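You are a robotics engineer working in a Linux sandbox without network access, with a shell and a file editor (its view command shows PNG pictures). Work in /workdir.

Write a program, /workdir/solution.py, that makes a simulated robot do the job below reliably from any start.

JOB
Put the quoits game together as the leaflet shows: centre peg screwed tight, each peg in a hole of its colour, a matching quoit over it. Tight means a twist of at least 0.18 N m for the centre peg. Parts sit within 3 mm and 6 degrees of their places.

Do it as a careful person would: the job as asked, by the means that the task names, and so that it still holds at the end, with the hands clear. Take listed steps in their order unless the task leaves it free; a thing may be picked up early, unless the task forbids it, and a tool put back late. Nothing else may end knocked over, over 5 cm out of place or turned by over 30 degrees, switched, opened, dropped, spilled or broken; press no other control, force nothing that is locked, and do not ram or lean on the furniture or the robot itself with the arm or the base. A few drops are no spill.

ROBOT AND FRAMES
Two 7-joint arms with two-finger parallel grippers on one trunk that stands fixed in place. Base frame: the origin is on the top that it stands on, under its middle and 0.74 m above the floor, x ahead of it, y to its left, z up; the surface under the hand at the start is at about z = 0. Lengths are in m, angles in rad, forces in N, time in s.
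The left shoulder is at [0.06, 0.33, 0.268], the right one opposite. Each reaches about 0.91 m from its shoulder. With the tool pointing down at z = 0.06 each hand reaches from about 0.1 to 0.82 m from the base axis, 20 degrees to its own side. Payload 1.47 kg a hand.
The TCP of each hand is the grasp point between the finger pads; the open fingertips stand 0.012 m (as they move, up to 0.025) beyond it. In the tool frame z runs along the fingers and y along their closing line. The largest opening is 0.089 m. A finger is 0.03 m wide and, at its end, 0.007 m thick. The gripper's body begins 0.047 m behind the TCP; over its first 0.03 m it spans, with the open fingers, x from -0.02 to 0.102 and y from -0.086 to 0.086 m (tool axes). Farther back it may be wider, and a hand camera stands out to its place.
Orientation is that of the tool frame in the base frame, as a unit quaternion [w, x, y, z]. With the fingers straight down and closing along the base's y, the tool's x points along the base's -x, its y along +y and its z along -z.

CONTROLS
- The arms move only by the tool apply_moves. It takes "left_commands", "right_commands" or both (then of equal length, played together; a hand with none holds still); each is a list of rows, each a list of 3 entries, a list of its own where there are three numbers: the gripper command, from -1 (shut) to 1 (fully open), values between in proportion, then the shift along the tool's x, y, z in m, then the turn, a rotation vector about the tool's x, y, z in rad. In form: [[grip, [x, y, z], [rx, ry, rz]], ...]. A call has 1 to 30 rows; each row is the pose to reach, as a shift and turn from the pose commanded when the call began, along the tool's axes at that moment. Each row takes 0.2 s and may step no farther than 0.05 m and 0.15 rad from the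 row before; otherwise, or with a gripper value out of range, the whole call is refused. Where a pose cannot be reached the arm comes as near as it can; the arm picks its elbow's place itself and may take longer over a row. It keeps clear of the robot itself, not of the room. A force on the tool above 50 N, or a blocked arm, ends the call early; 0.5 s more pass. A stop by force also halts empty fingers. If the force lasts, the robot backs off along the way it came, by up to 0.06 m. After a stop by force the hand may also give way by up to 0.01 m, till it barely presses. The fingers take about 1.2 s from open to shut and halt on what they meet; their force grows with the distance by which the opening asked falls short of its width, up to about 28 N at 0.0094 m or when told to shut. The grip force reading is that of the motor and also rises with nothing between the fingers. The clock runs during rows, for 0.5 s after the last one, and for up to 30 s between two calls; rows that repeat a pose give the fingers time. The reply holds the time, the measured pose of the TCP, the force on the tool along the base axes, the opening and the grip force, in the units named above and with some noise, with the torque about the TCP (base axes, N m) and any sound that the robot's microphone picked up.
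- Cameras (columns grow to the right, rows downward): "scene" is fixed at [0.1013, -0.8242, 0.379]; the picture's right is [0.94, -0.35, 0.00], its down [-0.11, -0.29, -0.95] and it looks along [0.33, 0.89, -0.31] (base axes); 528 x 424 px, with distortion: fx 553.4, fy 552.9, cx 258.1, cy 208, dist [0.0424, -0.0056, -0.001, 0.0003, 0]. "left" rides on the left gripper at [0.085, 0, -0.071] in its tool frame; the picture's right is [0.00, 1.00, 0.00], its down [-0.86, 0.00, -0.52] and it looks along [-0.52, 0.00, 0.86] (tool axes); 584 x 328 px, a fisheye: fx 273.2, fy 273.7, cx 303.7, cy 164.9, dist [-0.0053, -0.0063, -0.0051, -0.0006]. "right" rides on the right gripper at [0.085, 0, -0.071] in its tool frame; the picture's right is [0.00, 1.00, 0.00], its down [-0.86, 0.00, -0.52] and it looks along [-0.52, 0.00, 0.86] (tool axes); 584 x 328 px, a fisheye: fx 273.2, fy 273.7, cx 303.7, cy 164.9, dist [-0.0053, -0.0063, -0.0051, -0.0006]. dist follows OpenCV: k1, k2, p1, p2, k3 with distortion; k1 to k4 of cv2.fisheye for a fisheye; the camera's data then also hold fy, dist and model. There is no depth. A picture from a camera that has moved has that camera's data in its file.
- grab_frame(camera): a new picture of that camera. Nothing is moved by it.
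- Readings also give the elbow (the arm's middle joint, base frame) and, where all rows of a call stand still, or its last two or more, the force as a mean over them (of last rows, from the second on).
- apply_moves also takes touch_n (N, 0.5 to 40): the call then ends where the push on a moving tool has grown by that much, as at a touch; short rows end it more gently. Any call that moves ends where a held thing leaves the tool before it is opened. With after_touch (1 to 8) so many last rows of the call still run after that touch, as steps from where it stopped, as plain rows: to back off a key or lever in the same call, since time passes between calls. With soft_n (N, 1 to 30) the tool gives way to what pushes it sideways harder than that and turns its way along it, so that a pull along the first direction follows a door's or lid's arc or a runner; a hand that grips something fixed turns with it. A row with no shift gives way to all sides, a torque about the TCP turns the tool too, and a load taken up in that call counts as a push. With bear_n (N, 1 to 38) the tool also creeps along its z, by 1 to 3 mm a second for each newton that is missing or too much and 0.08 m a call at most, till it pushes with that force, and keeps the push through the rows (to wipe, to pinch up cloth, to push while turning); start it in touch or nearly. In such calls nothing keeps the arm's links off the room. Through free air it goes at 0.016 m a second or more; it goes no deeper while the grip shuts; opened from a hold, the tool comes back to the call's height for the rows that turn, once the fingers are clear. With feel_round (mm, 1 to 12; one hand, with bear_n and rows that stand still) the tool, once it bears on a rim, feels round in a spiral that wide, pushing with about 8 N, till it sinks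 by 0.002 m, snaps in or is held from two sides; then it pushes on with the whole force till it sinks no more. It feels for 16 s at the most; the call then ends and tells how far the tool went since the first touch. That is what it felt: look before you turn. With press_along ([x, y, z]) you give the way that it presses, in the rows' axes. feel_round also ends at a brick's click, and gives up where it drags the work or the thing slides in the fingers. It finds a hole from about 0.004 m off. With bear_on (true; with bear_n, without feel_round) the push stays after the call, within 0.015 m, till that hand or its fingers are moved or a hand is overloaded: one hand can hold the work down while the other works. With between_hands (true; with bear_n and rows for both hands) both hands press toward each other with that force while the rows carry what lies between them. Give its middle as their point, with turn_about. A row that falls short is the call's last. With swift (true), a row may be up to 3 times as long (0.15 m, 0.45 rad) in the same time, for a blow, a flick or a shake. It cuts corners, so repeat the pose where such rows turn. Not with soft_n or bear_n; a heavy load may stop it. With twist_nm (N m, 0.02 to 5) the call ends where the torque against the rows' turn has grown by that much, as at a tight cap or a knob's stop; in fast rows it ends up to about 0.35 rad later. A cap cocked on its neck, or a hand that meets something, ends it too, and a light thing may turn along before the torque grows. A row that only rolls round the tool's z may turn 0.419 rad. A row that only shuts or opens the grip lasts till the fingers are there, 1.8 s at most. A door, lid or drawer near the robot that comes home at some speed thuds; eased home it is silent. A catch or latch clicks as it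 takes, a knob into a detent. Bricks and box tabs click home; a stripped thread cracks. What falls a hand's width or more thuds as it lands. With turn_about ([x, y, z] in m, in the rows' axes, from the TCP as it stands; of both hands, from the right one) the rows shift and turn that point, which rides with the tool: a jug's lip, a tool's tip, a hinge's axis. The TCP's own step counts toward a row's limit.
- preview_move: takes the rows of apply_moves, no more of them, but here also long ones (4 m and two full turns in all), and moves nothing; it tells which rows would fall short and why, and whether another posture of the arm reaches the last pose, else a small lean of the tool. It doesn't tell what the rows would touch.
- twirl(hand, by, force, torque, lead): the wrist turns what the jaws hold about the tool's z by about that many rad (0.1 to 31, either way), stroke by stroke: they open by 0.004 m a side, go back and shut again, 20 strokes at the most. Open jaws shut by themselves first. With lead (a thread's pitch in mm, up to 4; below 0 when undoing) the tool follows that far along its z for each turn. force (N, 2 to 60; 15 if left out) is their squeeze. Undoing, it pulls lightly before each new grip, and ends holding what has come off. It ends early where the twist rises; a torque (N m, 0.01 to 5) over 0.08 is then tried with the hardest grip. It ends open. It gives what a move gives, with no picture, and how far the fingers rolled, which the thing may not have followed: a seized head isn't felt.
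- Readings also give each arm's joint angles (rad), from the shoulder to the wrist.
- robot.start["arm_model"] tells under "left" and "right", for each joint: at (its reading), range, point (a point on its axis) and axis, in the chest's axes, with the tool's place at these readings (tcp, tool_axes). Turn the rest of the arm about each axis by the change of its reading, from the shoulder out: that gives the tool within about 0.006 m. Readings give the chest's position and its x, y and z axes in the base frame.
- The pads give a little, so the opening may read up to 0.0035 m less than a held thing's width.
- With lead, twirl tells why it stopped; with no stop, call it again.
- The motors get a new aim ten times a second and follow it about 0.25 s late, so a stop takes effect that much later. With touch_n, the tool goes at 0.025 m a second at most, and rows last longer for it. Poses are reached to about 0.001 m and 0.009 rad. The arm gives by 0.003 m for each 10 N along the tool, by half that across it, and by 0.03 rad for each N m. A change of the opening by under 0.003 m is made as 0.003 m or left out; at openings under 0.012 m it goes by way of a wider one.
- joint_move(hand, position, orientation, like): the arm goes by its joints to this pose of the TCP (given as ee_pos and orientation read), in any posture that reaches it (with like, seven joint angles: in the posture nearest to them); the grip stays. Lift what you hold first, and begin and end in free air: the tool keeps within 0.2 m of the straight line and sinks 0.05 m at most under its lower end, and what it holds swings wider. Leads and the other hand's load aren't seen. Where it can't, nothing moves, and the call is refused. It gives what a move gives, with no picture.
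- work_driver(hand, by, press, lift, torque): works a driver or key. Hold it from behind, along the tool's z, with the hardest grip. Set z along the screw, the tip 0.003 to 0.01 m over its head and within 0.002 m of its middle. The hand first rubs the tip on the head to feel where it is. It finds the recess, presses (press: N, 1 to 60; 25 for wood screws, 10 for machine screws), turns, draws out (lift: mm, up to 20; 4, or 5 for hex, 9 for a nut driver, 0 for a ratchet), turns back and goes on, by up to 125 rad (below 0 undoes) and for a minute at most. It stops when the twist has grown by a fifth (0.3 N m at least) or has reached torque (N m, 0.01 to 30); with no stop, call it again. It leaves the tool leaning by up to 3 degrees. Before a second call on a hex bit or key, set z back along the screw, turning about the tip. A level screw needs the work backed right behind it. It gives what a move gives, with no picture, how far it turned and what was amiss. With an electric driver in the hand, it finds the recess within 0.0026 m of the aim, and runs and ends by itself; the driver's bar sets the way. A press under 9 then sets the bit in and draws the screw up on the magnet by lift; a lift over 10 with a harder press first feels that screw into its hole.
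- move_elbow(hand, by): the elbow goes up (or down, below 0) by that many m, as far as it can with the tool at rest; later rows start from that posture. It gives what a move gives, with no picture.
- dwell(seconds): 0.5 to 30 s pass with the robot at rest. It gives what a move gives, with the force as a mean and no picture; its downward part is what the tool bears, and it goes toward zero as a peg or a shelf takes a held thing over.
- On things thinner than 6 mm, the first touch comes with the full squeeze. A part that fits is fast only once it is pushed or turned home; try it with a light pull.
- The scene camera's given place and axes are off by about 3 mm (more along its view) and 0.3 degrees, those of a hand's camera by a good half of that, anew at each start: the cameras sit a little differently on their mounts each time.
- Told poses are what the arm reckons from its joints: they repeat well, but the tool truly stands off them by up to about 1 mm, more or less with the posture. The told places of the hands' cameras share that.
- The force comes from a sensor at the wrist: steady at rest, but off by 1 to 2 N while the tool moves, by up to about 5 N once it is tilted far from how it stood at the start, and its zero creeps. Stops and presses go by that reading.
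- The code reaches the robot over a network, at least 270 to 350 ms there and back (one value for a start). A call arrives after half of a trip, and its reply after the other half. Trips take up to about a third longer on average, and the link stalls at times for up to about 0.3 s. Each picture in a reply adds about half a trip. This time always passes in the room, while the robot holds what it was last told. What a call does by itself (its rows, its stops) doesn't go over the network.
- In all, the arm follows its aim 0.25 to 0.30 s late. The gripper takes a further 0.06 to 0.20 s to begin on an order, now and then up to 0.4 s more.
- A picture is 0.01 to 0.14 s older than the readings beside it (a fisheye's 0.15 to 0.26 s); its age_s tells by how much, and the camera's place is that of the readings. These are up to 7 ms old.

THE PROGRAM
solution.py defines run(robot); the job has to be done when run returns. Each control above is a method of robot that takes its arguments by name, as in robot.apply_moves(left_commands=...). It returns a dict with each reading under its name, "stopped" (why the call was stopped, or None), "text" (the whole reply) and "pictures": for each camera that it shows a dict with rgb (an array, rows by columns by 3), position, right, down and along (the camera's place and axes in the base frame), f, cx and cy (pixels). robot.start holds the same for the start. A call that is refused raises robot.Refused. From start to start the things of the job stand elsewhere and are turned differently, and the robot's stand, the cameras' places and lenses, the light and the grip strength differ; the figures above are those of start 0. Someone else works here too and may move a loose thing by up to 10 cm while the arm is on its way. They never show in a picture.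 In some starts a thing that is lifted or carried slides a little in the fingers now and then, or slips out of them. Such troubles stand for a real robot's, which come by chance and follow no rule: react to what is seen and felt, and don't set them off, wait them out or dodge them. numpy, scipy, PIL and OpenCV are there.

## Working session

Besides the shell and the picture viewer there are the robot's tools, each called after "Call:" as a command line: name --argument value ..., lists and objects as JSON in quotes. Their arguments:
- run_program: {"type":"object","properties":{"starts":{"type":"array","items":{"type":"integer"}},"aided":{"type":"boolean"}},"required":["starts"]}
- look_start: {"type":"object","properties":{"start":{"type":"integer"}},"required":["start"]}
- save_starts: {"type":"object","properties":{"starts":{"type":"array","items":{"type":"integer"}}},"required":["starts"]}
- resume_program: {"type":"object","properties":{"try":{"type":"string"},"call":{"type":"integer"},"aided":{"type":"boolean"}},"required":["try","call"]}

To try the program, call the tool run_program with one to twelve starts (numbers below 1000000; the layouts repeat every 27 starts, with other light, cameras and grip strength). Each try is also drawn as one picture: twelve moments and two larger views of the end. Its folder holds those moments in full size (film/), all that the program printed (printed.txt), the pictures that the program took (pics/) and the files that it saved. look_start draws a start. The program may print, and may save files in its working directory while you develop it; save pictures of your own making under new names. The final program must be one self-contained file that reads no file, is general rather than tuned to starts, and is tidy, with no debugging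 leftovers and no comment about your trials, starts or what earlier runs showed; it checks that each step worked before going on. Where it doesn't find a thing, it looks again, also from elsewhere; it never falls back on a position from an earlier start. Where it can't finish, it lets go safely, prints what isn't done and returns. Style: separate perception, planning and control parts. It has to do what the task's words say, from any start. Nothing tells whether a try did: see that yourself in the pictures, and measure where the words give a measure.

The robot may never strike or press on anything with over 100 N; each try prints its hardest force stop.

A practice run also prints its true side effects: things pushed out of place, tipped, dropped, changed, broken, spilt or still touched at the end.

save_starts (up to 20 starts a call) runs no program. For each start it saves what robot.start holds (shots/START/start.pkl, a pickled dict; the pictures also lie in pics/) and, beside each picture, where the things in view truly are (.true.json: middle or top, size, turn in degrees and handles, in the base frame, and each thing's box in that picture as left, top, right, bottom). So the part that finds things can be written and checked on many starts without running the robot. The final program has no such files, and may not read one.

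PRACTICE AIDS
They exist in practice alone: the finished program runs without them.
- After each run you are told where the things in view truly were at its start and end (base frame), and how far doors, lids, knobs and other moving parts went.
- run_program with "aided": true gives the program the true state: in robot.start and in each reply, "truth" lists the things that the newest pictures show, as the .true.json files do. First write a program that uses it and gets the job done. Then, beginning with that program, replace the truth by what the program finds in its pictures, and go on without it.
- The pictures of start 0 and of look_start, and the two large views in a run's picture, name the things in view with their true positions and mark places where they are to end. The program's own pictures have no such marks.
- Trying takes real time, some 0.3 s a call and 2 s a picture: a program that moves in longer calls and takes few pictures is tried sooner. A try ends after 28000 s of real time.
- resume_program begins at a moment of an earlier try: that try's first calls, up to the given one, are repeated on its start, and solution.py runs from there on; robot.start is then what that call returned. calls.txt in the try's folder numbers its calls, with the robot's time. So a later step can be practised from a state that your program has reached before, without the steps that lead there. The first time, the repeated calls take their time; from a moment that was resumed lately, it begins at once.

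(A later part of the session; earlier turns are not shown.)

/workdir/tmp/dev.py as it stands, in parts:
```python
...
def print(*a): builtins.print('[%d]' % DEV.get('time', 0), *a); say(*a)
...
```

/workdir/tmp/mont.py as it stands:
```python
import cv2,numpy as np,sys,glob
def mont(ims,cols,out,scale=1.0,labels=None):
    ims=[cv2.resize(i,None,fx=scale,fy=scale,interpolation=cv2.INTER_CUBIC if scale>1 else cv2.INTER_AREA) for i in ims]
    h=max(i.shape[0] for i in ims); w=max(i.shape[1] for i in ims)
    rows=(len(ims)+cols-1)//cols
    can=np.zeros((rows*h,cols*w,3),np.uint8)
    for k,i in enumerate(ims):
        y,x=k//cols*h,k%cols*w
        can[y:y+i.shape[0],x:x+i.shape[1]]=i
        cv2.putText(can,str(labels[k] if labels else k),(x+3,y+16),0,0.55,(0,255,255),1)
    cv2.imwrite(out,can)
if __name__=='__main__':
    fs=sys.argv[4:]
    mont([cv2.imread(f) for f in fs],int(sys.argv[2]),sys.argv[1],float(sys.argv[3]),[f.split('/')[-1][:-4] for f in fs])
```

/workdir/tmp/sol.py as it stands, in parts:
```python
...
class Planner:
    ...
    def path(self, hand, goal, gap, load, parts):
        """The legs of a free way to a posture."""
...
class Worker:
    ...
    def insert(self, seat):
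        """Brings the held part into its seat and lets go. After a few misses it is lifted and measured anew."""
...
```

Call:
run_program --starts '[200,201,202,203,204,205,206,207,208,209,210,211]'

```text
start 200: the program ran to its end; ended at 731 s after 354 calls; force stops 0; side effects: none; picture: runs/037_start200/film.png
truly, at the start (base frame, m): lower bar middle [0.623, -0.196, 0.016], turned 135.0 degrees; upper bar middle [0.264, -0.129, 0.01], turned -169.0 degrees; blue peg middle [0.21, 0.034, 0.055], turned -7.0 degrees; blue quoit middle [0.797, 0.094, 0.007], turned -81.0 degrees; red peg middle [0.26, 0.028, 0.055], turned -7.0 degrees; red quoit middle [0.88, -0.206, 0.007], turned 178.0 degrees; red peg middle [0.31, 0.022, 0.055], turned -7.0 degrees; red quoit middle [0.639, 0.046, 0.007], turned -98.0 degrees; blue peg middle [0.359, 0.016, 0.055], turned -7.0 degrees; blue quoit middle [0.874, -0.076, 0.007], turned 142.0 degrees; centre peg middle [0.319, 0.17, 0.014], turned -162.0 degrees; leaflet middle [0.553, 0.335, 0.133], turned 2.0 degrees; peg holder middle [0.285, 0.025, 0.011], turned -7.0 degrees
truly, at the end (base frame, m): lower bar middle [0.549, -0.15, 0.016], turned 123.0 degrees; upper bar middle [0.549, -0.15, 0.01], turned -147.0 degrees; blue peg middle [0.458, -0.209, 0.053], turned -53.0 degrees; blue quoit middle [0.639, -0.093, 0.027], turned -118.0 degrees; red peg middle [0.491, -0.059, 0.053], turned -25.0 degrees; red quoit middle [0.606, -0.241, 0.027], turned -135.0 degrees; red peg middle [0.607, -0.241, 0.053], turned -40.0 degrees; red quoit middle [0.489, -0.06, 0.027], turned -157.0 degrees; blue peg middle [0.64, -0.092, 0.053], turned -25.0 degrees; blue quoit middle [0.457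, -0.21, 0.027], turned -75.0 degrees; centre peg middle [0.549, -0.15, 0.079], turned -33.0 degrees
The quoits game is put together.

start 201: the program ran to its end; ended at 811 s after 381 calls; force stops 0; side effects: none; picture: runs/037_start201/film.png
truly, at the start (base frame, m): lower bar middle [0.278, 0.279, 0.016], turned 131.0 degrees; upper bar middle [0.348, 0.442, 0.01], turned -43.0 degrees; blue peg middle [0.675, 0.466, 0.055], turned -145.0 degrees; blue quoit middle [0.498, 0.163, 0.007], turned 24.0 degrees; red peg middle [0.635, 0.437, 0.055], turned -145.0 degrees; red quoit middle [0.083, 0.085, 0.007], turned -20.0 degrees; red peg middle [0.594, 0.408, 0.055], turned -145.0 degrees; red quoit middle [0.234, 0.028, 0.007], turned 173.0 degrees; blue peg middle [0.553, 0.379, 0.055], turned -145.0 degrees; blue quoit middle [0.105, -0.136, 0.007], turned -126.0 degrees; centre peg middle [0.567, 0.522, 0.014], turned -145.0 degrees; leaflet middle [0.586, -0.022, 0.133], turned -129.0 degrees; peg holder middle [0.614, 0.422, 0.011], turned -145.0 degrees
truly, at the end (base frame, m): lower bar middle [0.281, -0.006, 0.016], turned 109.0 degrees; upper bar middle [0.28, -0.006, 0.01], turned 19.0 degrees; blue peg middle [0.179, -0.042, 0.053], turned 121.0 degrees; blue quoit middle [0.383, 0.031, 0.027], turned -2.0 degrees; red peg middle [0.245, 0.096, 0.053], turned 166.0 degrees; red quoit middle [0.245, 0.096, 0.027], turned 95.0 degrees; red peg middle [0.317, -0.108, 0.053], turned 151.0 degrees; red quoit middle [0.318, -0.109, 0.027], turned -165.0 degrees; blue peg middle [0.383, 0.03, 0.053], turned 168.0 degrees; blue quoit middle [0.178, -0.044, 0.027], turned 134.0 degrees; centre peg middle [0.281,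 -0.006, 0.079], turned -20.0 degrees; leaflet middle [0.586, -0.022, 0.133], turned -129.0 degrees
The quoits game is put together.

start 202: the program ran to its end; ended at 792 s after 373 calls; force stops 0; side effects: none; picture: runs/037_start202/film.png
truly, at the start (base frame, m): lower bar middle [0.304, 0.255, 0.016], turned -8.0 degrees; upper bar middle [0.092, 0.481, 0.01], turned -171.0 degrees; blue peg middle [0.348, 0.541, 0.055], turned -106.0 degrees; blue quoit middle [0.264, 0.112, 0.007], turned 44.0 degrees; red peg middle [0.334, 0.493, 0.055], turned -106.0 degrees; red quoit middle [0.166, -0.061, 0.007], turned 145.0 degrees; red peg middle [0.32, 0.444, 0.055], turned -106.0 degrees; red quoit middle [0.373, -0.093, 0.007], turned -161.0 degrees; blue peg middle [0.306, 0.396, 0.055], turned -106.0 degrees; blue quoit middle [0.275, -0.265, 0.007], turned 23.0 degrees; centre peg middle [0.087, 0.08, 0.014], turned -168.0 degrees; leaflet middle [0.57, 0.259, 0.133], turned -88.0 degrees; peg holder middle [0.327, 0.468, 0.011], turned -106.0 degrees
truly, at the end (base frame, m): lower bar middle [0.451, 0.623, 0.016], turned -11.0 degrees; upper bar middle [0.451, 0.623, 0.01], turned -101.0 degrees; blue peg middle [0.431, 0.516, 0.053], turned -120.0 degrees; blue quoit middle [0.431, 0.516, 0.027], turned -149.0 degrees; red peg middle [0.344, 0.644, 0.053], turned -92.0 degrees; red quoit middle [0.558, 0.603, 0.027], turned -135.0 degrees; red peg middle [0.557, 0.603, 0.053], turned -105.0 degrees; red quoit middle [0.344, 0.645, 0.027], turned -82.0 degrees; blue peg middle [0.47, 0.728, 0.053], turned -76.0 degrees; blue quoit middle [0.47, 0.729, 0.027], turned 122.0 degrees; centre peg middle [0.451, 0.623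, 0.079], turned -36.0 degrees
Trouble: the blue quoit does not sit right
The quoits game is put together.

start 203: the program ran to its end; ended at 843 s after 399 calls; force stops 0; side effects: none; picture: runs/037_start203/film.png
truly, at the start (base frame, m): lower bar middle [0.381, 0.281, 0.016], turned 29.0 degrees; upper bar middle [0.1, 0.461, 0.01], turned 163.0 degrees; blue peg middle [0.304, 0.585, 0.055], turned -90.0 degrees; blue quoit middle [0.426, 0.078, 0.007], turned -2.0 degrees; red peg middle [0.304, 0.535, 0.055], turned -90.0 degrees; red quoit middle [0.119, -0.102, 0.007], turned 103.0 degrees; red peg middle [0.304, 0.485, 0.055], turned -90.0 degrees; red quoit middle [0.173, 0.1, 0.007], turned -105.0 degrees; blue peg middle [0.304, 0.435, 0.055], turned -90.0 degrees; blue quoit middle [0.387, -0.205, 0.007], turned 136.0 degrees; centre peg middle [0.27, 0.675, 0.014], turned 0.0 degrees; peg holder middle [0.304, 0.51, 0.011], turned -90.0 degrees; leaflet middle [0.649, 0.342, 0.133], turned -94.0 degrees
truly, at the end (base frame, m): lower bar middle [0.377, 0.0, 0.016], turned 50.0 degrees; upper bar middle [0.377, 0.0, 0.01], turned -40.0 degrees; blue peg middle [0.295, 0.069, 0.053], turned -161.0 degrees; blue quoit middle [0.46, -0.071, 0.027], turned 3.0 degrees; red peg middle [0.447, 0.082, 0.053], turned -176.0 degrees; red quoit middle [0.308, -0.083, 0.027], turned -32.0 degrees; red peg middle [0.308, -0.083, 0.053], turned 171.0 degrees; red quoit middle [0.448, 0.083, 0.027], turned -20.0 degrees; blue peg middle [0.46, -0.07, 0.053], turned -159.0 degrees; blue quoit middle [0.294, 0.068, 0.027], turned 177.0 degrees; centre peg middle [0.377, 0.0, 0.079], turned -47.0 degrees
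Trouble: the blue quoit slipped out of the fingers
The quoits game is put together.

start 204: the program ran to its end; ended at 751 s after 351 calls; force stops 0; side effects: none; picture: runs/037_start204/film.png
truly, at the start (base frame, m): lower bar middle [0.207, 0.186, 0.016], turned -101.0 degrees; upper bar middle [-0.084, 0.38, 0.01], turned -98.0 degrees; blue peg middle [0.153, 0.529, 0.055], turned -69.0 degrees; blue quoit middle [0.067, 0.116, 0.007], turned 161.0 degrees; red peg middle [0.171, 0.482, 0.055], turned -69.0 degrees; red peg middle [0.188, 0.436, 0.055], turned -69.0 degrees; red quoit middle [0.258, -0.11, 0.007], turned -92.0 degrees; blue peg middle [0.206, 0.389, 0.055], turned -69.0 degrees; blue quoit middle [0.12, -0.033, 0.007], turned -78.0 degrees; centre peg middle [0.323, 0.231, 0.014], turned 108.0 degrees; leaflet middle [0.5, 0.194, 0.133], turned -92.0 degrees; peg holder middle [0.18, 0.459, 0.011], turned -69.0 degrees
truly, at the end (base frame, m): lower bar middle [0.385, 0.644, 0.016], turned 72.0 degrees; upper bar middle [0.385, 0.644, 0.01], turned -18.0 degrees; blue peg middle [0.281, 0.677, 0.053], turned -77.0 degrees; blue quoit middle [0.281, 0.676, 0.027], turned -83.0 degrees; red peg middle [0.352, 0.541, 0.053], turned -123.0 degrees; red quoit middle [0.418, 0.747, 0.027], turned -92.0 degrees; red peg middle [0.418, 0.747, 0.053], turned -63.0 degrees; red quoit middle [0.351, 0.541, 0.027], turned 67.0 degrees; blue peg middle [0.487, 0.611, 0.053], turned -17.0 degrees; blue quoit middle [0.487, 0.612, 0.027], turned 12.0 degrees; centre peg middle [0.385, 0.644, 0.079], turned -94.0 degrees
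The quoits game is put together.

start 205: the program ran to its end; ended at 778 s after 354 calls; force stops 0; side effects: none; picture: runs/037_start205/film.png
truly, at the start (base frame, m): lower bar middle [0.193, 0.368, 0.016], turned 144.0 degrees; upper bar middle [0.374, 0.166, 0.01], turned 61.0 degrees; blue peg middle [0.025, 0.167, 0.055], turned 35.0 degrees; blue quoit middle [0.496, 0.404, 0.007], turned -43.0 degrees; red peg middle [0.066, 0.196, 0.055], turned 35.0 degrees; red quoit middle [0.599, 0.559, 0.007], turned -3.0 degrees; red peg middle [0.107, 0.225, 0.055], turned 35.0 degrees; red quoit middle [0.288, 0.536, 0.007], turned 29.0 degrees; blue peg middle [0.147, 0.254, 0.055], turned 35.0 degrees; blue quoit middle [0.473, 0.633, 0.007], turned -40.0 degrees; centre peg middle [0.233, 0.016, 0.014], turned -87.0 degrees; leaflet middle [0.087, 0.645, 0.133], turned 46.0 degrees
truly, at the end (base frame, m): lower bar middle [0.353, 0.152, 0.016], turned -179.0 degrees; upper bar middle [0.353, 0.152, 0.01], turned 91.0 degrees; blue peg middle [0.354, 0.044, 0.053], turned 27.0 degrees; blue quoit middle [0.355, 0.044, 0.027], turned -113.0 degrees; red peg middle [0.246, 0.15, 0.053], turned -79.0 degrees; red quoit middle [0.462, 0.153, 0.027], turned -47.0 degrees; red peg middle [0.462, 0.152, 0.053], turned 27.0 degrees; red quoit middle [0.246, 0.15, 0.027], turned -46.0 degrees; blue peg middle [0.352, 0.26, 0.053], turned -3.0 degrees; blue quoit middle [0.352, 0.261, 0.027], turned 48.0 degrees; centre peg middle [0.353, 0.152, 0.079], turned -25.0 degrees
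The quoits game is put together.

start 206: the program ran to its end; ended at 764 s after 376 calls; force stops 0; side effects: none; picture: runs/037_start206/film.png
truly, at the start (base frame, m): lower bar middle [0.394, 0.237, 0.016], turned 42.0 degrees; upper bar middle [0.34, 0.435, 0.01], turned 80.0 degrees; blue peg middle [0.669, 0.502, 0.055], turned -130.0 degrees; blue quoit middle [0.204, 0.216, 0.007], turned -153.0 degrees; red peg middle [0.637, 0.464, 0.055], turned -130.0 degrees; red quoit middle [0.253, 0.068, 0.007], turned 97.0 degrees; red peg middle [0.605, 0.426, 0.055], turned -130.0 degrees; red quoit middle [0.471, 0.097, 0.007], turned 73.0 degrees; blue peg middle [0.572, 0.388, 0.055], turned -130.0 degrees; blue quoit middle [0.152, -0.02, 0.007], turned 39.0 degrees; centre peg middle [0.621, 0.265, 0.014], turned 43.0 degrees; leaflet middle [0.627, -0.008, 0.133], turned -131.0 degrees; peg holder middle [0.621, 0.445, 0.011], turned -130.0 degrees
truly, at the end (base frame, m): lower bar middle [0.508, 0.633, 0.016], turned -107.0 degrees; upper bar middle [0.508, 0.633, 0.01], turned -16.0 degrees; blue peg middle [0.613, 0.604, 0.053], turned -121.0 degrees; blue quoit middle [0.613, 0.604, 0.027], turned 132.0 degrees; red peg middle [0.539, 0.737, 0.053], turned -106.0 degrees; red quoit middle [0.478, 0.529, 0.027], turned 65.0 degrees; red peg middle [0.478, 0.53, 0.053], turned -119.0 degrees; red quoit middle [0.539, 0.736, 0.027], turned 163.0 degrees; blue peg middle [0.404, 0.662, 0.053], turned -92.0 degrees; blue quoit middle [0.403, 0.661, 0.027], turned -174.0 degrees; centre peg middle [0.508, 0.633, 0.079], turned 117.0 degrees; leaflet middle [0.627, -0.008, 0.133], turned -131.0 degrees
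Trouble: the left arm was stopped (left hand): the held thing left the tool; the commanded pose is now the measured one
Trouble: the blue quoit slipped out of the fingers
The quoits game is put together.

start 207: the program ran to its end; ended at 725 s after 336 calls; force stops 0; side effects: none; picture: runs/037_start207/film.png
truly, at the start (base frame, m): lower bar middle [0.397, 0.231, 0.016], turned 42.0 degrees; upper bar middle [0.38, 0.479, 0.01], turned 61.0 degrees; blue peg middle [0.69, 0.413, 0.055], turned -156.0 degrees; blue quoit middle [0.258, 0.251, 0.007], turned 152.0 degrees; red peg middle [0.645, 0.393, 0.055], turned -156.0 degrees; red quoit middle [0.173, 0.136, 0.007], turned 33.0 degrees; red peg middle [0.599, 0.373, 0.055], turned -156.0 degrees; red quoit middle [0.408, 0.074, 0.007], turned 123.0 degrees; blue peg middle [0.553, 0.353, 0.055], turned -156.0 degrees; blue quoit middle [0.194, -0.071, 0.007], turned 33.0 degrees; centre peg middle [0.622, 0.584, 0.014], turned -144.0 degrees; leaflet middle [0.581, -0.051, 0.133], turned -135.0 degrees; peg holder middle [0.622, 0.383, 0.011], turned -156.0 degrees
truly, at the end (base frame, m): lower bar middle [0.52, 0.226, 0.016], turned 14.0 degrees; upper bar middle [0.519, 0.226, 0.01], turned 104.0 degrees; blue peg middle [0.546, 0.121, 0.053], turned 167.0 degrees; blue quoit middle [0.547, 0.122, 0.027], turned 15.0 degrees; red peg middle [0.415, 0.198, 0.053], turned -178.0 degrees; red quoit middle [0.414, 0.198, 0.027], turned 168.0 degrees; red peg middle [0.624, 0.252, 0.053], turned -163.0 degrees; red quoit middle [0.625, 0.252, 0.027], turned -68.0 degrees; blue peg middle [0.493, 0.33, 0.053], turned -163.0 degrees; blue quoit middle [0.492, 0.331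, 0.028], turned 105.0 degrees; centre peg middle [0.52, 0.226, 0.079], turned 38.0 degrees; leaflet middle [0.581, -0.051, 0.133], turned -135.0 degrees
The quoits game is put together.

start 208: the program ran to its end; ended at 820 s after 369 calls; force stops 0; side effects: none; picture: runs/037_start208/film.png
truly, at the start (base frame, m): lower bar middle [0.367, -0.294, 0.016], turned 2.0 degrees; upper bar middle [0.092, -0.165, 0.01], turned 13.0 degrees; blue peg middle [0.251, 0.074, 0.055], turned -119.0 degrees; blue quoit middle [0.115, -0.455, 0.007], turned 7.0 degrees; red peg middle [0.227, 0.031, 0.055], turned -119.0 degrees; red quoit middle [0.059, -0.583, 0.007], turned -165.0 degrees; red peg middle [0.203, -0.013, 0.055], turned -119.0 degrees; red quoit middle [0.381, -0.474, 0.007], turned 29.0 degrees; blue peg middle [0.178, -0.057, 0.055], turned -119.0 degrees; blue quoit middle [0.474, -0.707, 0.007], turned -116.0 degrees; centre peg middle [0.408, -0.178, 0.014], turned 76.0 degrees; peg holder middle [0.215, 0.009, 0.011], turned -119.0 degrees; leaflet middle [0.629, -0.27, 0.133], turned -90.0 degrees
truly, at the end (base frame, m): lower bar middle [0.273, -0.706, 0.016], turned -130.0 degrees; upper bar middle [0.274, -0.706, 0.01], turned -39.0 degrees; blue peg middle [0.357, -0.774, 0.053], turned -17.0 degrees; blue quoit middle [0.189, -0.638, 0.027], turned -26.0 degrees; red peg middle [0.342, -0.623, 0.053], turned 126.0 degrees; red quoit middle [0.204, -0.789, 0.027], turned 92.0 degrees; red peg middle [0.204, -0.788, 0.053], turned 107.0 degrees; red quoit middle [0.344, -0.623, 0.027], turned 7.0 degrees; blue peg middle [0.189, -0.637, 0.053], turned 118.0 degrees; blue quoit middle [0.358, -0.774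, 0.027], turned -137.0 degrees; centre peg middle [0.273, -0.706, 0.079], turned -23.0 degrees
Trouble: the right arm was stopped (right hand): the held thing left the tool; the commanded pose is now the measured one
Trouble: the blue peg slipped out of the fingers
The quoits game is put together.

start 209: the program ran to its end; ended at 650 s after 313 calls; force stops 0; side effects: none; picture: runs/037_start209/film.png
truly, at the start (base frame, m): lower bar middle [0.434, 0.219, 0.016], turned -123.0 degrees; upper bar middle [0.561, 0.565, 0.01], turned -86.0 degrees; blue peg middle [0.727, 0.439, 0.055], turned -129.0 degrees; blue quoit middle [0.249, -0.051, 0.007], turned -40.0 degrees; red peg middle [0.696, 0.4, 0.055], turned -129.0 degrees; red quoit middle [0.11, 0.102, 0.007], turned 72.0 degrees; red peg middle [0.664, 0.361, 0.055], turned -129.0 degrees; red quoit middle [0.294, 0.256, 0.007], turned 142.0 degrees; blue peg middle [0.633, 0.322, 0.055], turned -129.0 degrees; blue quoit middle [0.144, -0.168, 0.007], turned -113.0 degrees; centre peg middle [0.302, 0.436, 0.014], turned 180.0 degrees; leaflet middle [0.555, -0.024, 0.133], turned -139.0 degrees; peg holder middle [0.68, 0.38, 0.011], turned -129.0 degrees
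truly, at the end (base frame, m): lower bar middle [0.48, 0.275, 0.016], turned -123.0 degrees; upper bar middle [0.48, 0.275, 0.01], turned -32.0 degrees; blue peg middle [0.389, 0.332, 0.053], turned -137.0 degrees; blue quoit middle [0.388, 0.334, 0.027], turned 16.0 degrees; red peg middle [0.422, 0.184, 0.053], turned -166.0 degrees; red quoit middle [0.423, 0.185, 0.027], turned -3.0 degrees; red peg middle [0.538, 0.366, 0.053], turned -136.0 degrees; red quoit middle [0.538, 0.366, 0.027], turned -41.0 degrees; blue peg middle [0.571, 0.216, 0.053], turned -136.0 degrees; blue quoit middle [0.571, 0.218, 0.027], turned -33.0 degrees; centre peg middle [0.48, 0.275, 0.079], turned -27.0 degrees; leaflet middle [0.555, -0.024, 0.133], turned -139.0 degrees
The quoits game is put together.

start 210: the program ran to its end; ended at 1169 s after 540 calls; force stops 0; side effects: none; picture: runs/037_start210/film.png
truly, at the start (base frame, m): lower bar middle [0.3, 0.02, 0.016], turned -92.0 degrees; upper bar middle [0.189, 0.266, 0.01], turned 97.0 degrees; blue peg middle [0.372, 0.402, 0.055], turned -100.0 degrees; blue quoit middle [0.413, -0.134, 0.007], turned 6.0 degrees; red peg middle [0.363, 0.353, 0.055], turned -100.0 degrees; red quoit middle [0.345, -0.402, 0.007], turned -68.0 degrees; red peg middle [0.354, 0.304, 0.055], turned -100.0 degrees; red quoit middle [0.431, 0.051, 0.007], turned -90.0 degrees; blue peg middle [0.345, 0.255, 0.055], turned -100.0 degrees; blue quoit middle [0.193, -0.192, 0.007], turned -138.0 degrees; centre peg middle [0.456, 0.217, 0.014], turned -116.0 degrees; leaflet middle [0.624, 0.081, 0.133], turned -90.0 degrees; peg holder middle [0.358, 0.328, 0.011], turned -100.0 degrees
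truly, at the end (base frame, m): lower bar middle [0.304, -0.005, 0.016], turned -99.0 degrees; upper bar middle [0.304, -0.005, 0.01], turned 171.0 degrees; blue peg middle [0.197, 0.011, 0.053], turned 173.0 degrees; blue quoit middle [0.199, 0.011, 0.027], turned 69.0 degrees; red peg middle [0.322, 0.101, 0.053], turned -156.0 degrees; red quoit middle [0.322, 0.101, 0.027], turned -115.0 degrees; red peg middle [0.287, -0.112, 0.053], turned -162.0 degrees; red quoit middle [0.287, -0.113, 0.027], turned -115.0 degrees; blue peg middle [0.411, -0.022, 0.053], turned 17.0 degrees; blue quoit middle [0.411, -0.023, 0.027], turned 124.0 degrees; centre peg middle [0.304, -0.005, 0.079], turned -84.0 degrees
Trouble: the right arm was stopped (right hand): the held thing left the tool; the commanded pose is now the measured one
Trouble: the upper bar slipped out of the fingers
Trouble: the fingers met something on their way down to the upper bar
Trouble: the right arm was stopped (right hand): the held thing left the tool; the commanded pose is now the measured one
Trouble: the blue peg slipped out of the fingers
Trouble: the left arm was stopped in row 6 (left hand): the held thing left the tool; the commanded pose is now the measured one
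Trouble: the blue peg slipped out of the fingers
Trouble: the left arm was stopped in row 6 (left hand): the held thing left the tool; the commanded pose is now the measured one
Trouble: the red quoit slipped out of the fingers
Trouble: the blue quoit cannot be brought to its place
Trouble: the right arm was stopped in row 6 (right hand): the held thing left the tool; the commanded pose is now the measured one
Trouble: the red quoit slipped out of the fingers
Trouble: the blue quoit does not sit right
The quoits game is put together.

start 211: the program ran to its end; ended at 752 s after 351 calls; force stops 0; side effects: none; picture: runs/037_start211/film.png
truly, at the start (base frame, m): lower bar middle [0.337, 0.323, 0.016], turned -18.0 degrees; upper bar middle [0.145, 0.53, 0.01], turned -35.0 degrees; blue peg middle [0.394, 0.586, 0.055], turned -114.0 degrees; blue quoit middle [0.187, 0.187, 0.007], turned -69.0 degrees; red peg middle [0.374, 0.54, 0.055], turned -114.0 degrees; red quoit middle [0.225, -0.109, 0.007], turned 141.0 degrees; red peg middle [0.354, 0.495, 0.055], turned -114.0 degrees; red quoit middle [0.401, 0.081, 0.007], turned -1.0 degrees; blue peg middle [0.334, 0.449, 0.055], turned -114.0 degrees; blue quoit middle [0.282, -0.244, 0.007], turned -110.0 degrees; centre peg middle [0.339, 0.191, 0.014], turned -158.0 degrees; leaflet middle [0.625, 0.167, 0.133], turned -86.0 degrees; peg holder middle [0.364, 0.517, 0.011], turned -114.0 degrees
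truly, at the end (base frame, m): lower bar middle [0.207, 0.709, 0.016], turned 13.0 degrees; upper bar middle [0.207, 0.709, 0.01], turned -76.0 degrees; blue peg middle [0.181, 0.814, 0.053], turned -79.0 degrees; blue quoit middle [0.233, 0.605, 0.027], turned -87.0 degrees; red peg middle [0.312, 0.734, 0.053], turned -94.0 degrees; red quoit middle [0.102, 0.685, 0.027], turned 76.0 degrees; red peg middle [0.102, 0.685, 0.053], turned -64.0 degrees; red quoit middle [0.312, 0.734, 0.027], turned 87.0 degrees; blue peg middle [0.233, 0.605, 0.053], turned -79.0 degrees; blue quoit middle [0.181, 0.814, 0.027], turned -115.0 degrees; centre peg middle [0.207, 0.709, 0.079], turned -174.0 degrees
The quoits game is put together.
```

```bash
cd /workdir; cat > tmp/chk.py <<'E'
import numpy as np
# lower bar xy yaw, upper bar xy yaw, centre peg xy, blue pegs, blue quoits, red pegs, red quoits (mm, deg)
D={
200:((549,-150,123),(549,-150,-147),(549,-150),[(458,-209),(640,-92)],[(639,-93),(457,-210)],[(491,-59),(607,-241)],[(606,-241),(489,-60)]),
201:((281,-6,109),(280,-6,19),(281,-6),[(179,-42),(383,30)],[(383,31),(178,-44)],[(245,96),(317,-108)],[(245,96),(318,-109)]),
202:((451,623,-11),(451,623,-101),(451,623),[(431,516),(470,728)],[(431,516),(470,729)],[(344,644),(557,603)],[(558,603),(344,645)]),
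203:((377,0,50),(377,0,-40),(377,0),[(295,69),(460,-70)],[(460,-71),(294,68)],[(447,82),(308,-83)],[(308,-83),(448,83)]),
204:((385,644,72),(385,644,-18),(385,644),[(281,677),(487,611)],[(281,676),(487,612)],[(352,541),(418,747)],[(418,747),(351,541)]),
205:((353,152,-179),(353,152,91),(353,152),[(354,44),(352,260)],[(355,44),(352,261)],[(246,150),(462,152)],[(462,153),(246,150)]),
206:((508,633,-107),(508,633,-16),(508,633),[(613,604),(404,662)],[(613,604),(403,661)],[(539,737),(478,530)],[(478,529),(539,736)]),
207:((520,226,14),(519,226,104),(520,226),[(546,121),(493,330)],[(547,122),(492,331)],[(415,198),(624,252)],[(414,198),(625,252)]),
208:((273,-706,-130),(274,-706,-39),(273,-706),[(357,-774),(189,-637)],[(189,-638),(358,-774)],[(342,-623),(204,-788)],[(204,-789),(344,-623)]),
209:((480,275,-123),(480,275,-32),(480,275),[(389,332),(571,216)],[(388,334),(571,218)],[(422,184),(538,366)],[(423,185),(538,366)]),
210:((304,-5,-99),(304,-5,171),(304,-5),[(197,11),(411,-22)],[(199,11),(411,-23)],[(322,101),(287,-112)],[(322,101),(287,-113)]),
211:((207,709,13),(207,709,-76),(207,709),[(181,814),(233,605)],[(233,605),(181,814)],[(312,734),(102,685)],[(102,685),(312,734)]),
}
def near(P,Q): return max(min(np.hypot(*np.subtract(p,q)) for q in Q) for p in P)
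for s,(lb,ub,cp,bp,bq,rp,rq) in D.items():
    holes=lambda b:[np.array(b[:2])+k*108.4*np.array([np.cos(np.radians(b[2])),np.sin(np.radians(b[2]))]) for k in (1,-1)]
    print(s,'bars %.1f mm %d deg'%(near([lb[:2]],[ub[:2]]),abs((lb[2]-ub[2])%180-90)),'centre %.1f'%near([cp],[lb[:2]]),'peg-hole %.1f'%max(near(bp,holes(ub)),near(rp,holes(lb))),'quoit-peg %.1f'%max(near(bq,bp),near(rq,rp)))
E
python3 tmp/chk.py; md5sum solution.py runs/037_start210/solution.py; ls runs/037_start210/film | tail -4
```

```text
200 bars 0.0 mm 0 deg centre 0.0 peg-hole 1.0 quoit-peg 2.2
201 bars 1.0 mm 0 deg centre 0.0 peg-hole 1.7 quoit-peg 2.2
202 bars 0.0 mm 0 deg centre 0.0 peg-hole 2.2 quoit-peg 1.0
203 bars 0.0 mm 0 deg centre 0.0 peg-hole 1.2 quoit-peg 1.4
204 bars 0.0 mm 0 deg centre 0.0 peg-hole 1.2 quoit-peg 1.0
205 bars 0.0 mm 0 deg centre 0.0 peg-hole 2.0 quoit-peg 1.0
206 bars 0.0 mm 1 deg centre 0.0 peg-hole 1.8 quoit-peg 1.4
207 bars 1.0 mm 0 deg centre 0.0 peg-hole 1.8 quoit-peg 1.4
208 bars 1.0 mm 1 deg centre 0.0 peg-hole 1.3 quoit-peg 2.0
209 bars 0.0 mm 1 deg centre 0.0 peg-hole 1.8 quoit-peg 2.2
210 bars 0.0 mm 0 deg centre 0.0 peg-hole 1.5 quoit-peg 2.0
211 bars 0.0 mm 1 deg centre 0.0 peg-hole 1.2 quoit-peg 0.0
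3ca85e737bf669d6d226ad4433424db2  solution.py
3ca85e737bf669d6d226ad4433424db2  runs/037_start210/solution.py
08_763s.png
09_895s.png
10_1049s.png
11_1169s.png
```

View /workdir/runs/037_start210/film.png

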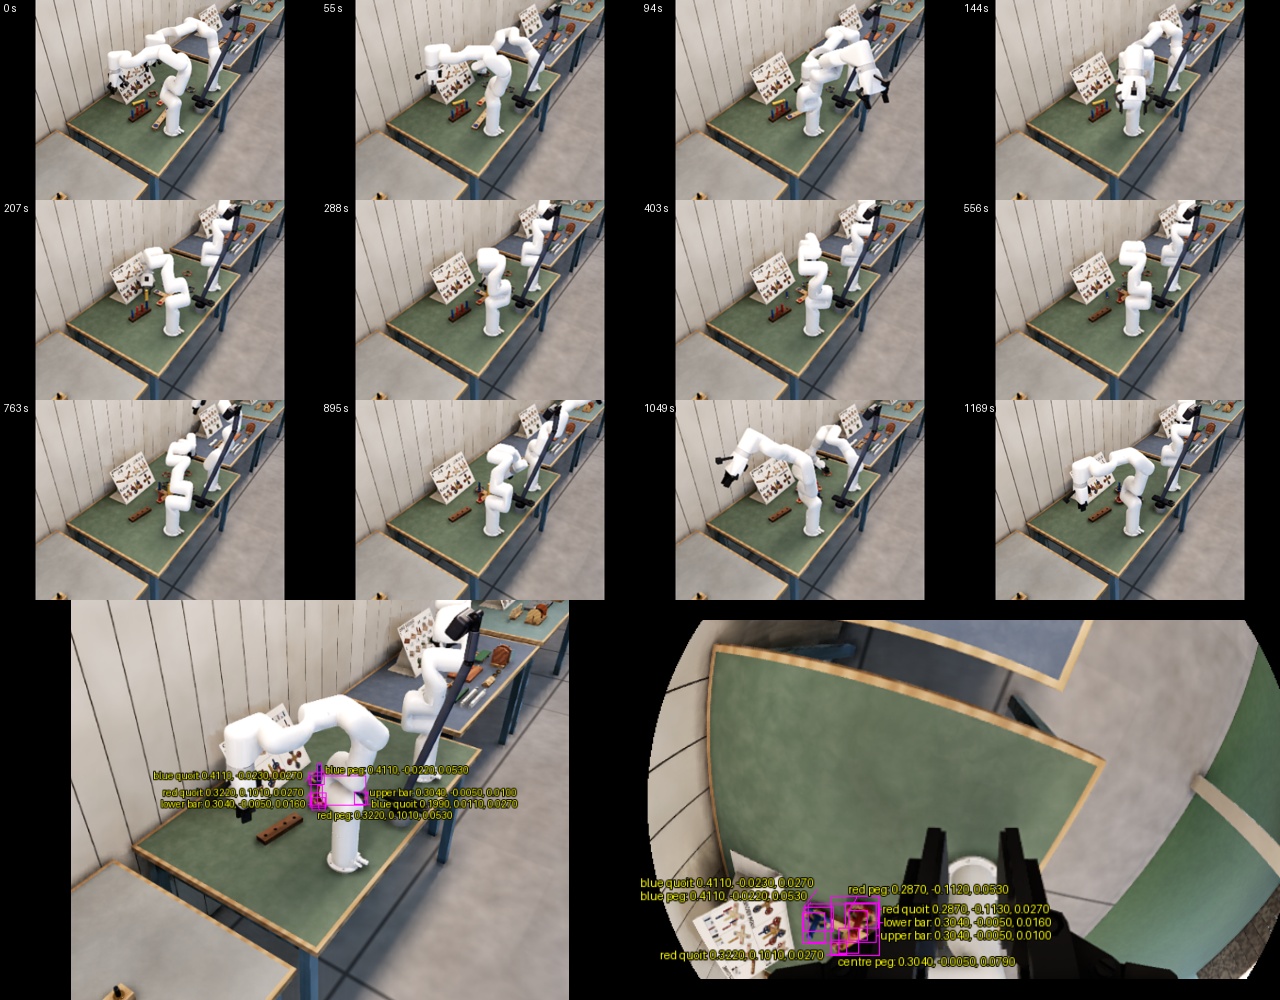

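```bash
cd /workdir; python3 - <<'E'
import glob,cv2,sys
sys.path.insert(0,'tmp')
from mont import mont
ims=[];lab=[]
for r in ('210','207'):
    for f in sorted(glob.glob(f'runs/037_start{r}/pics/*.png'),key=lambda f:int(f.split('/')[-1].split('_')[0]))[-2:]:
        ims.append(cv2.imread(f)); lab.append(r)
mont(ims,2,'/workdir/tmp/a.jpg',labels=lab)
E
```

```text
(no output)
```

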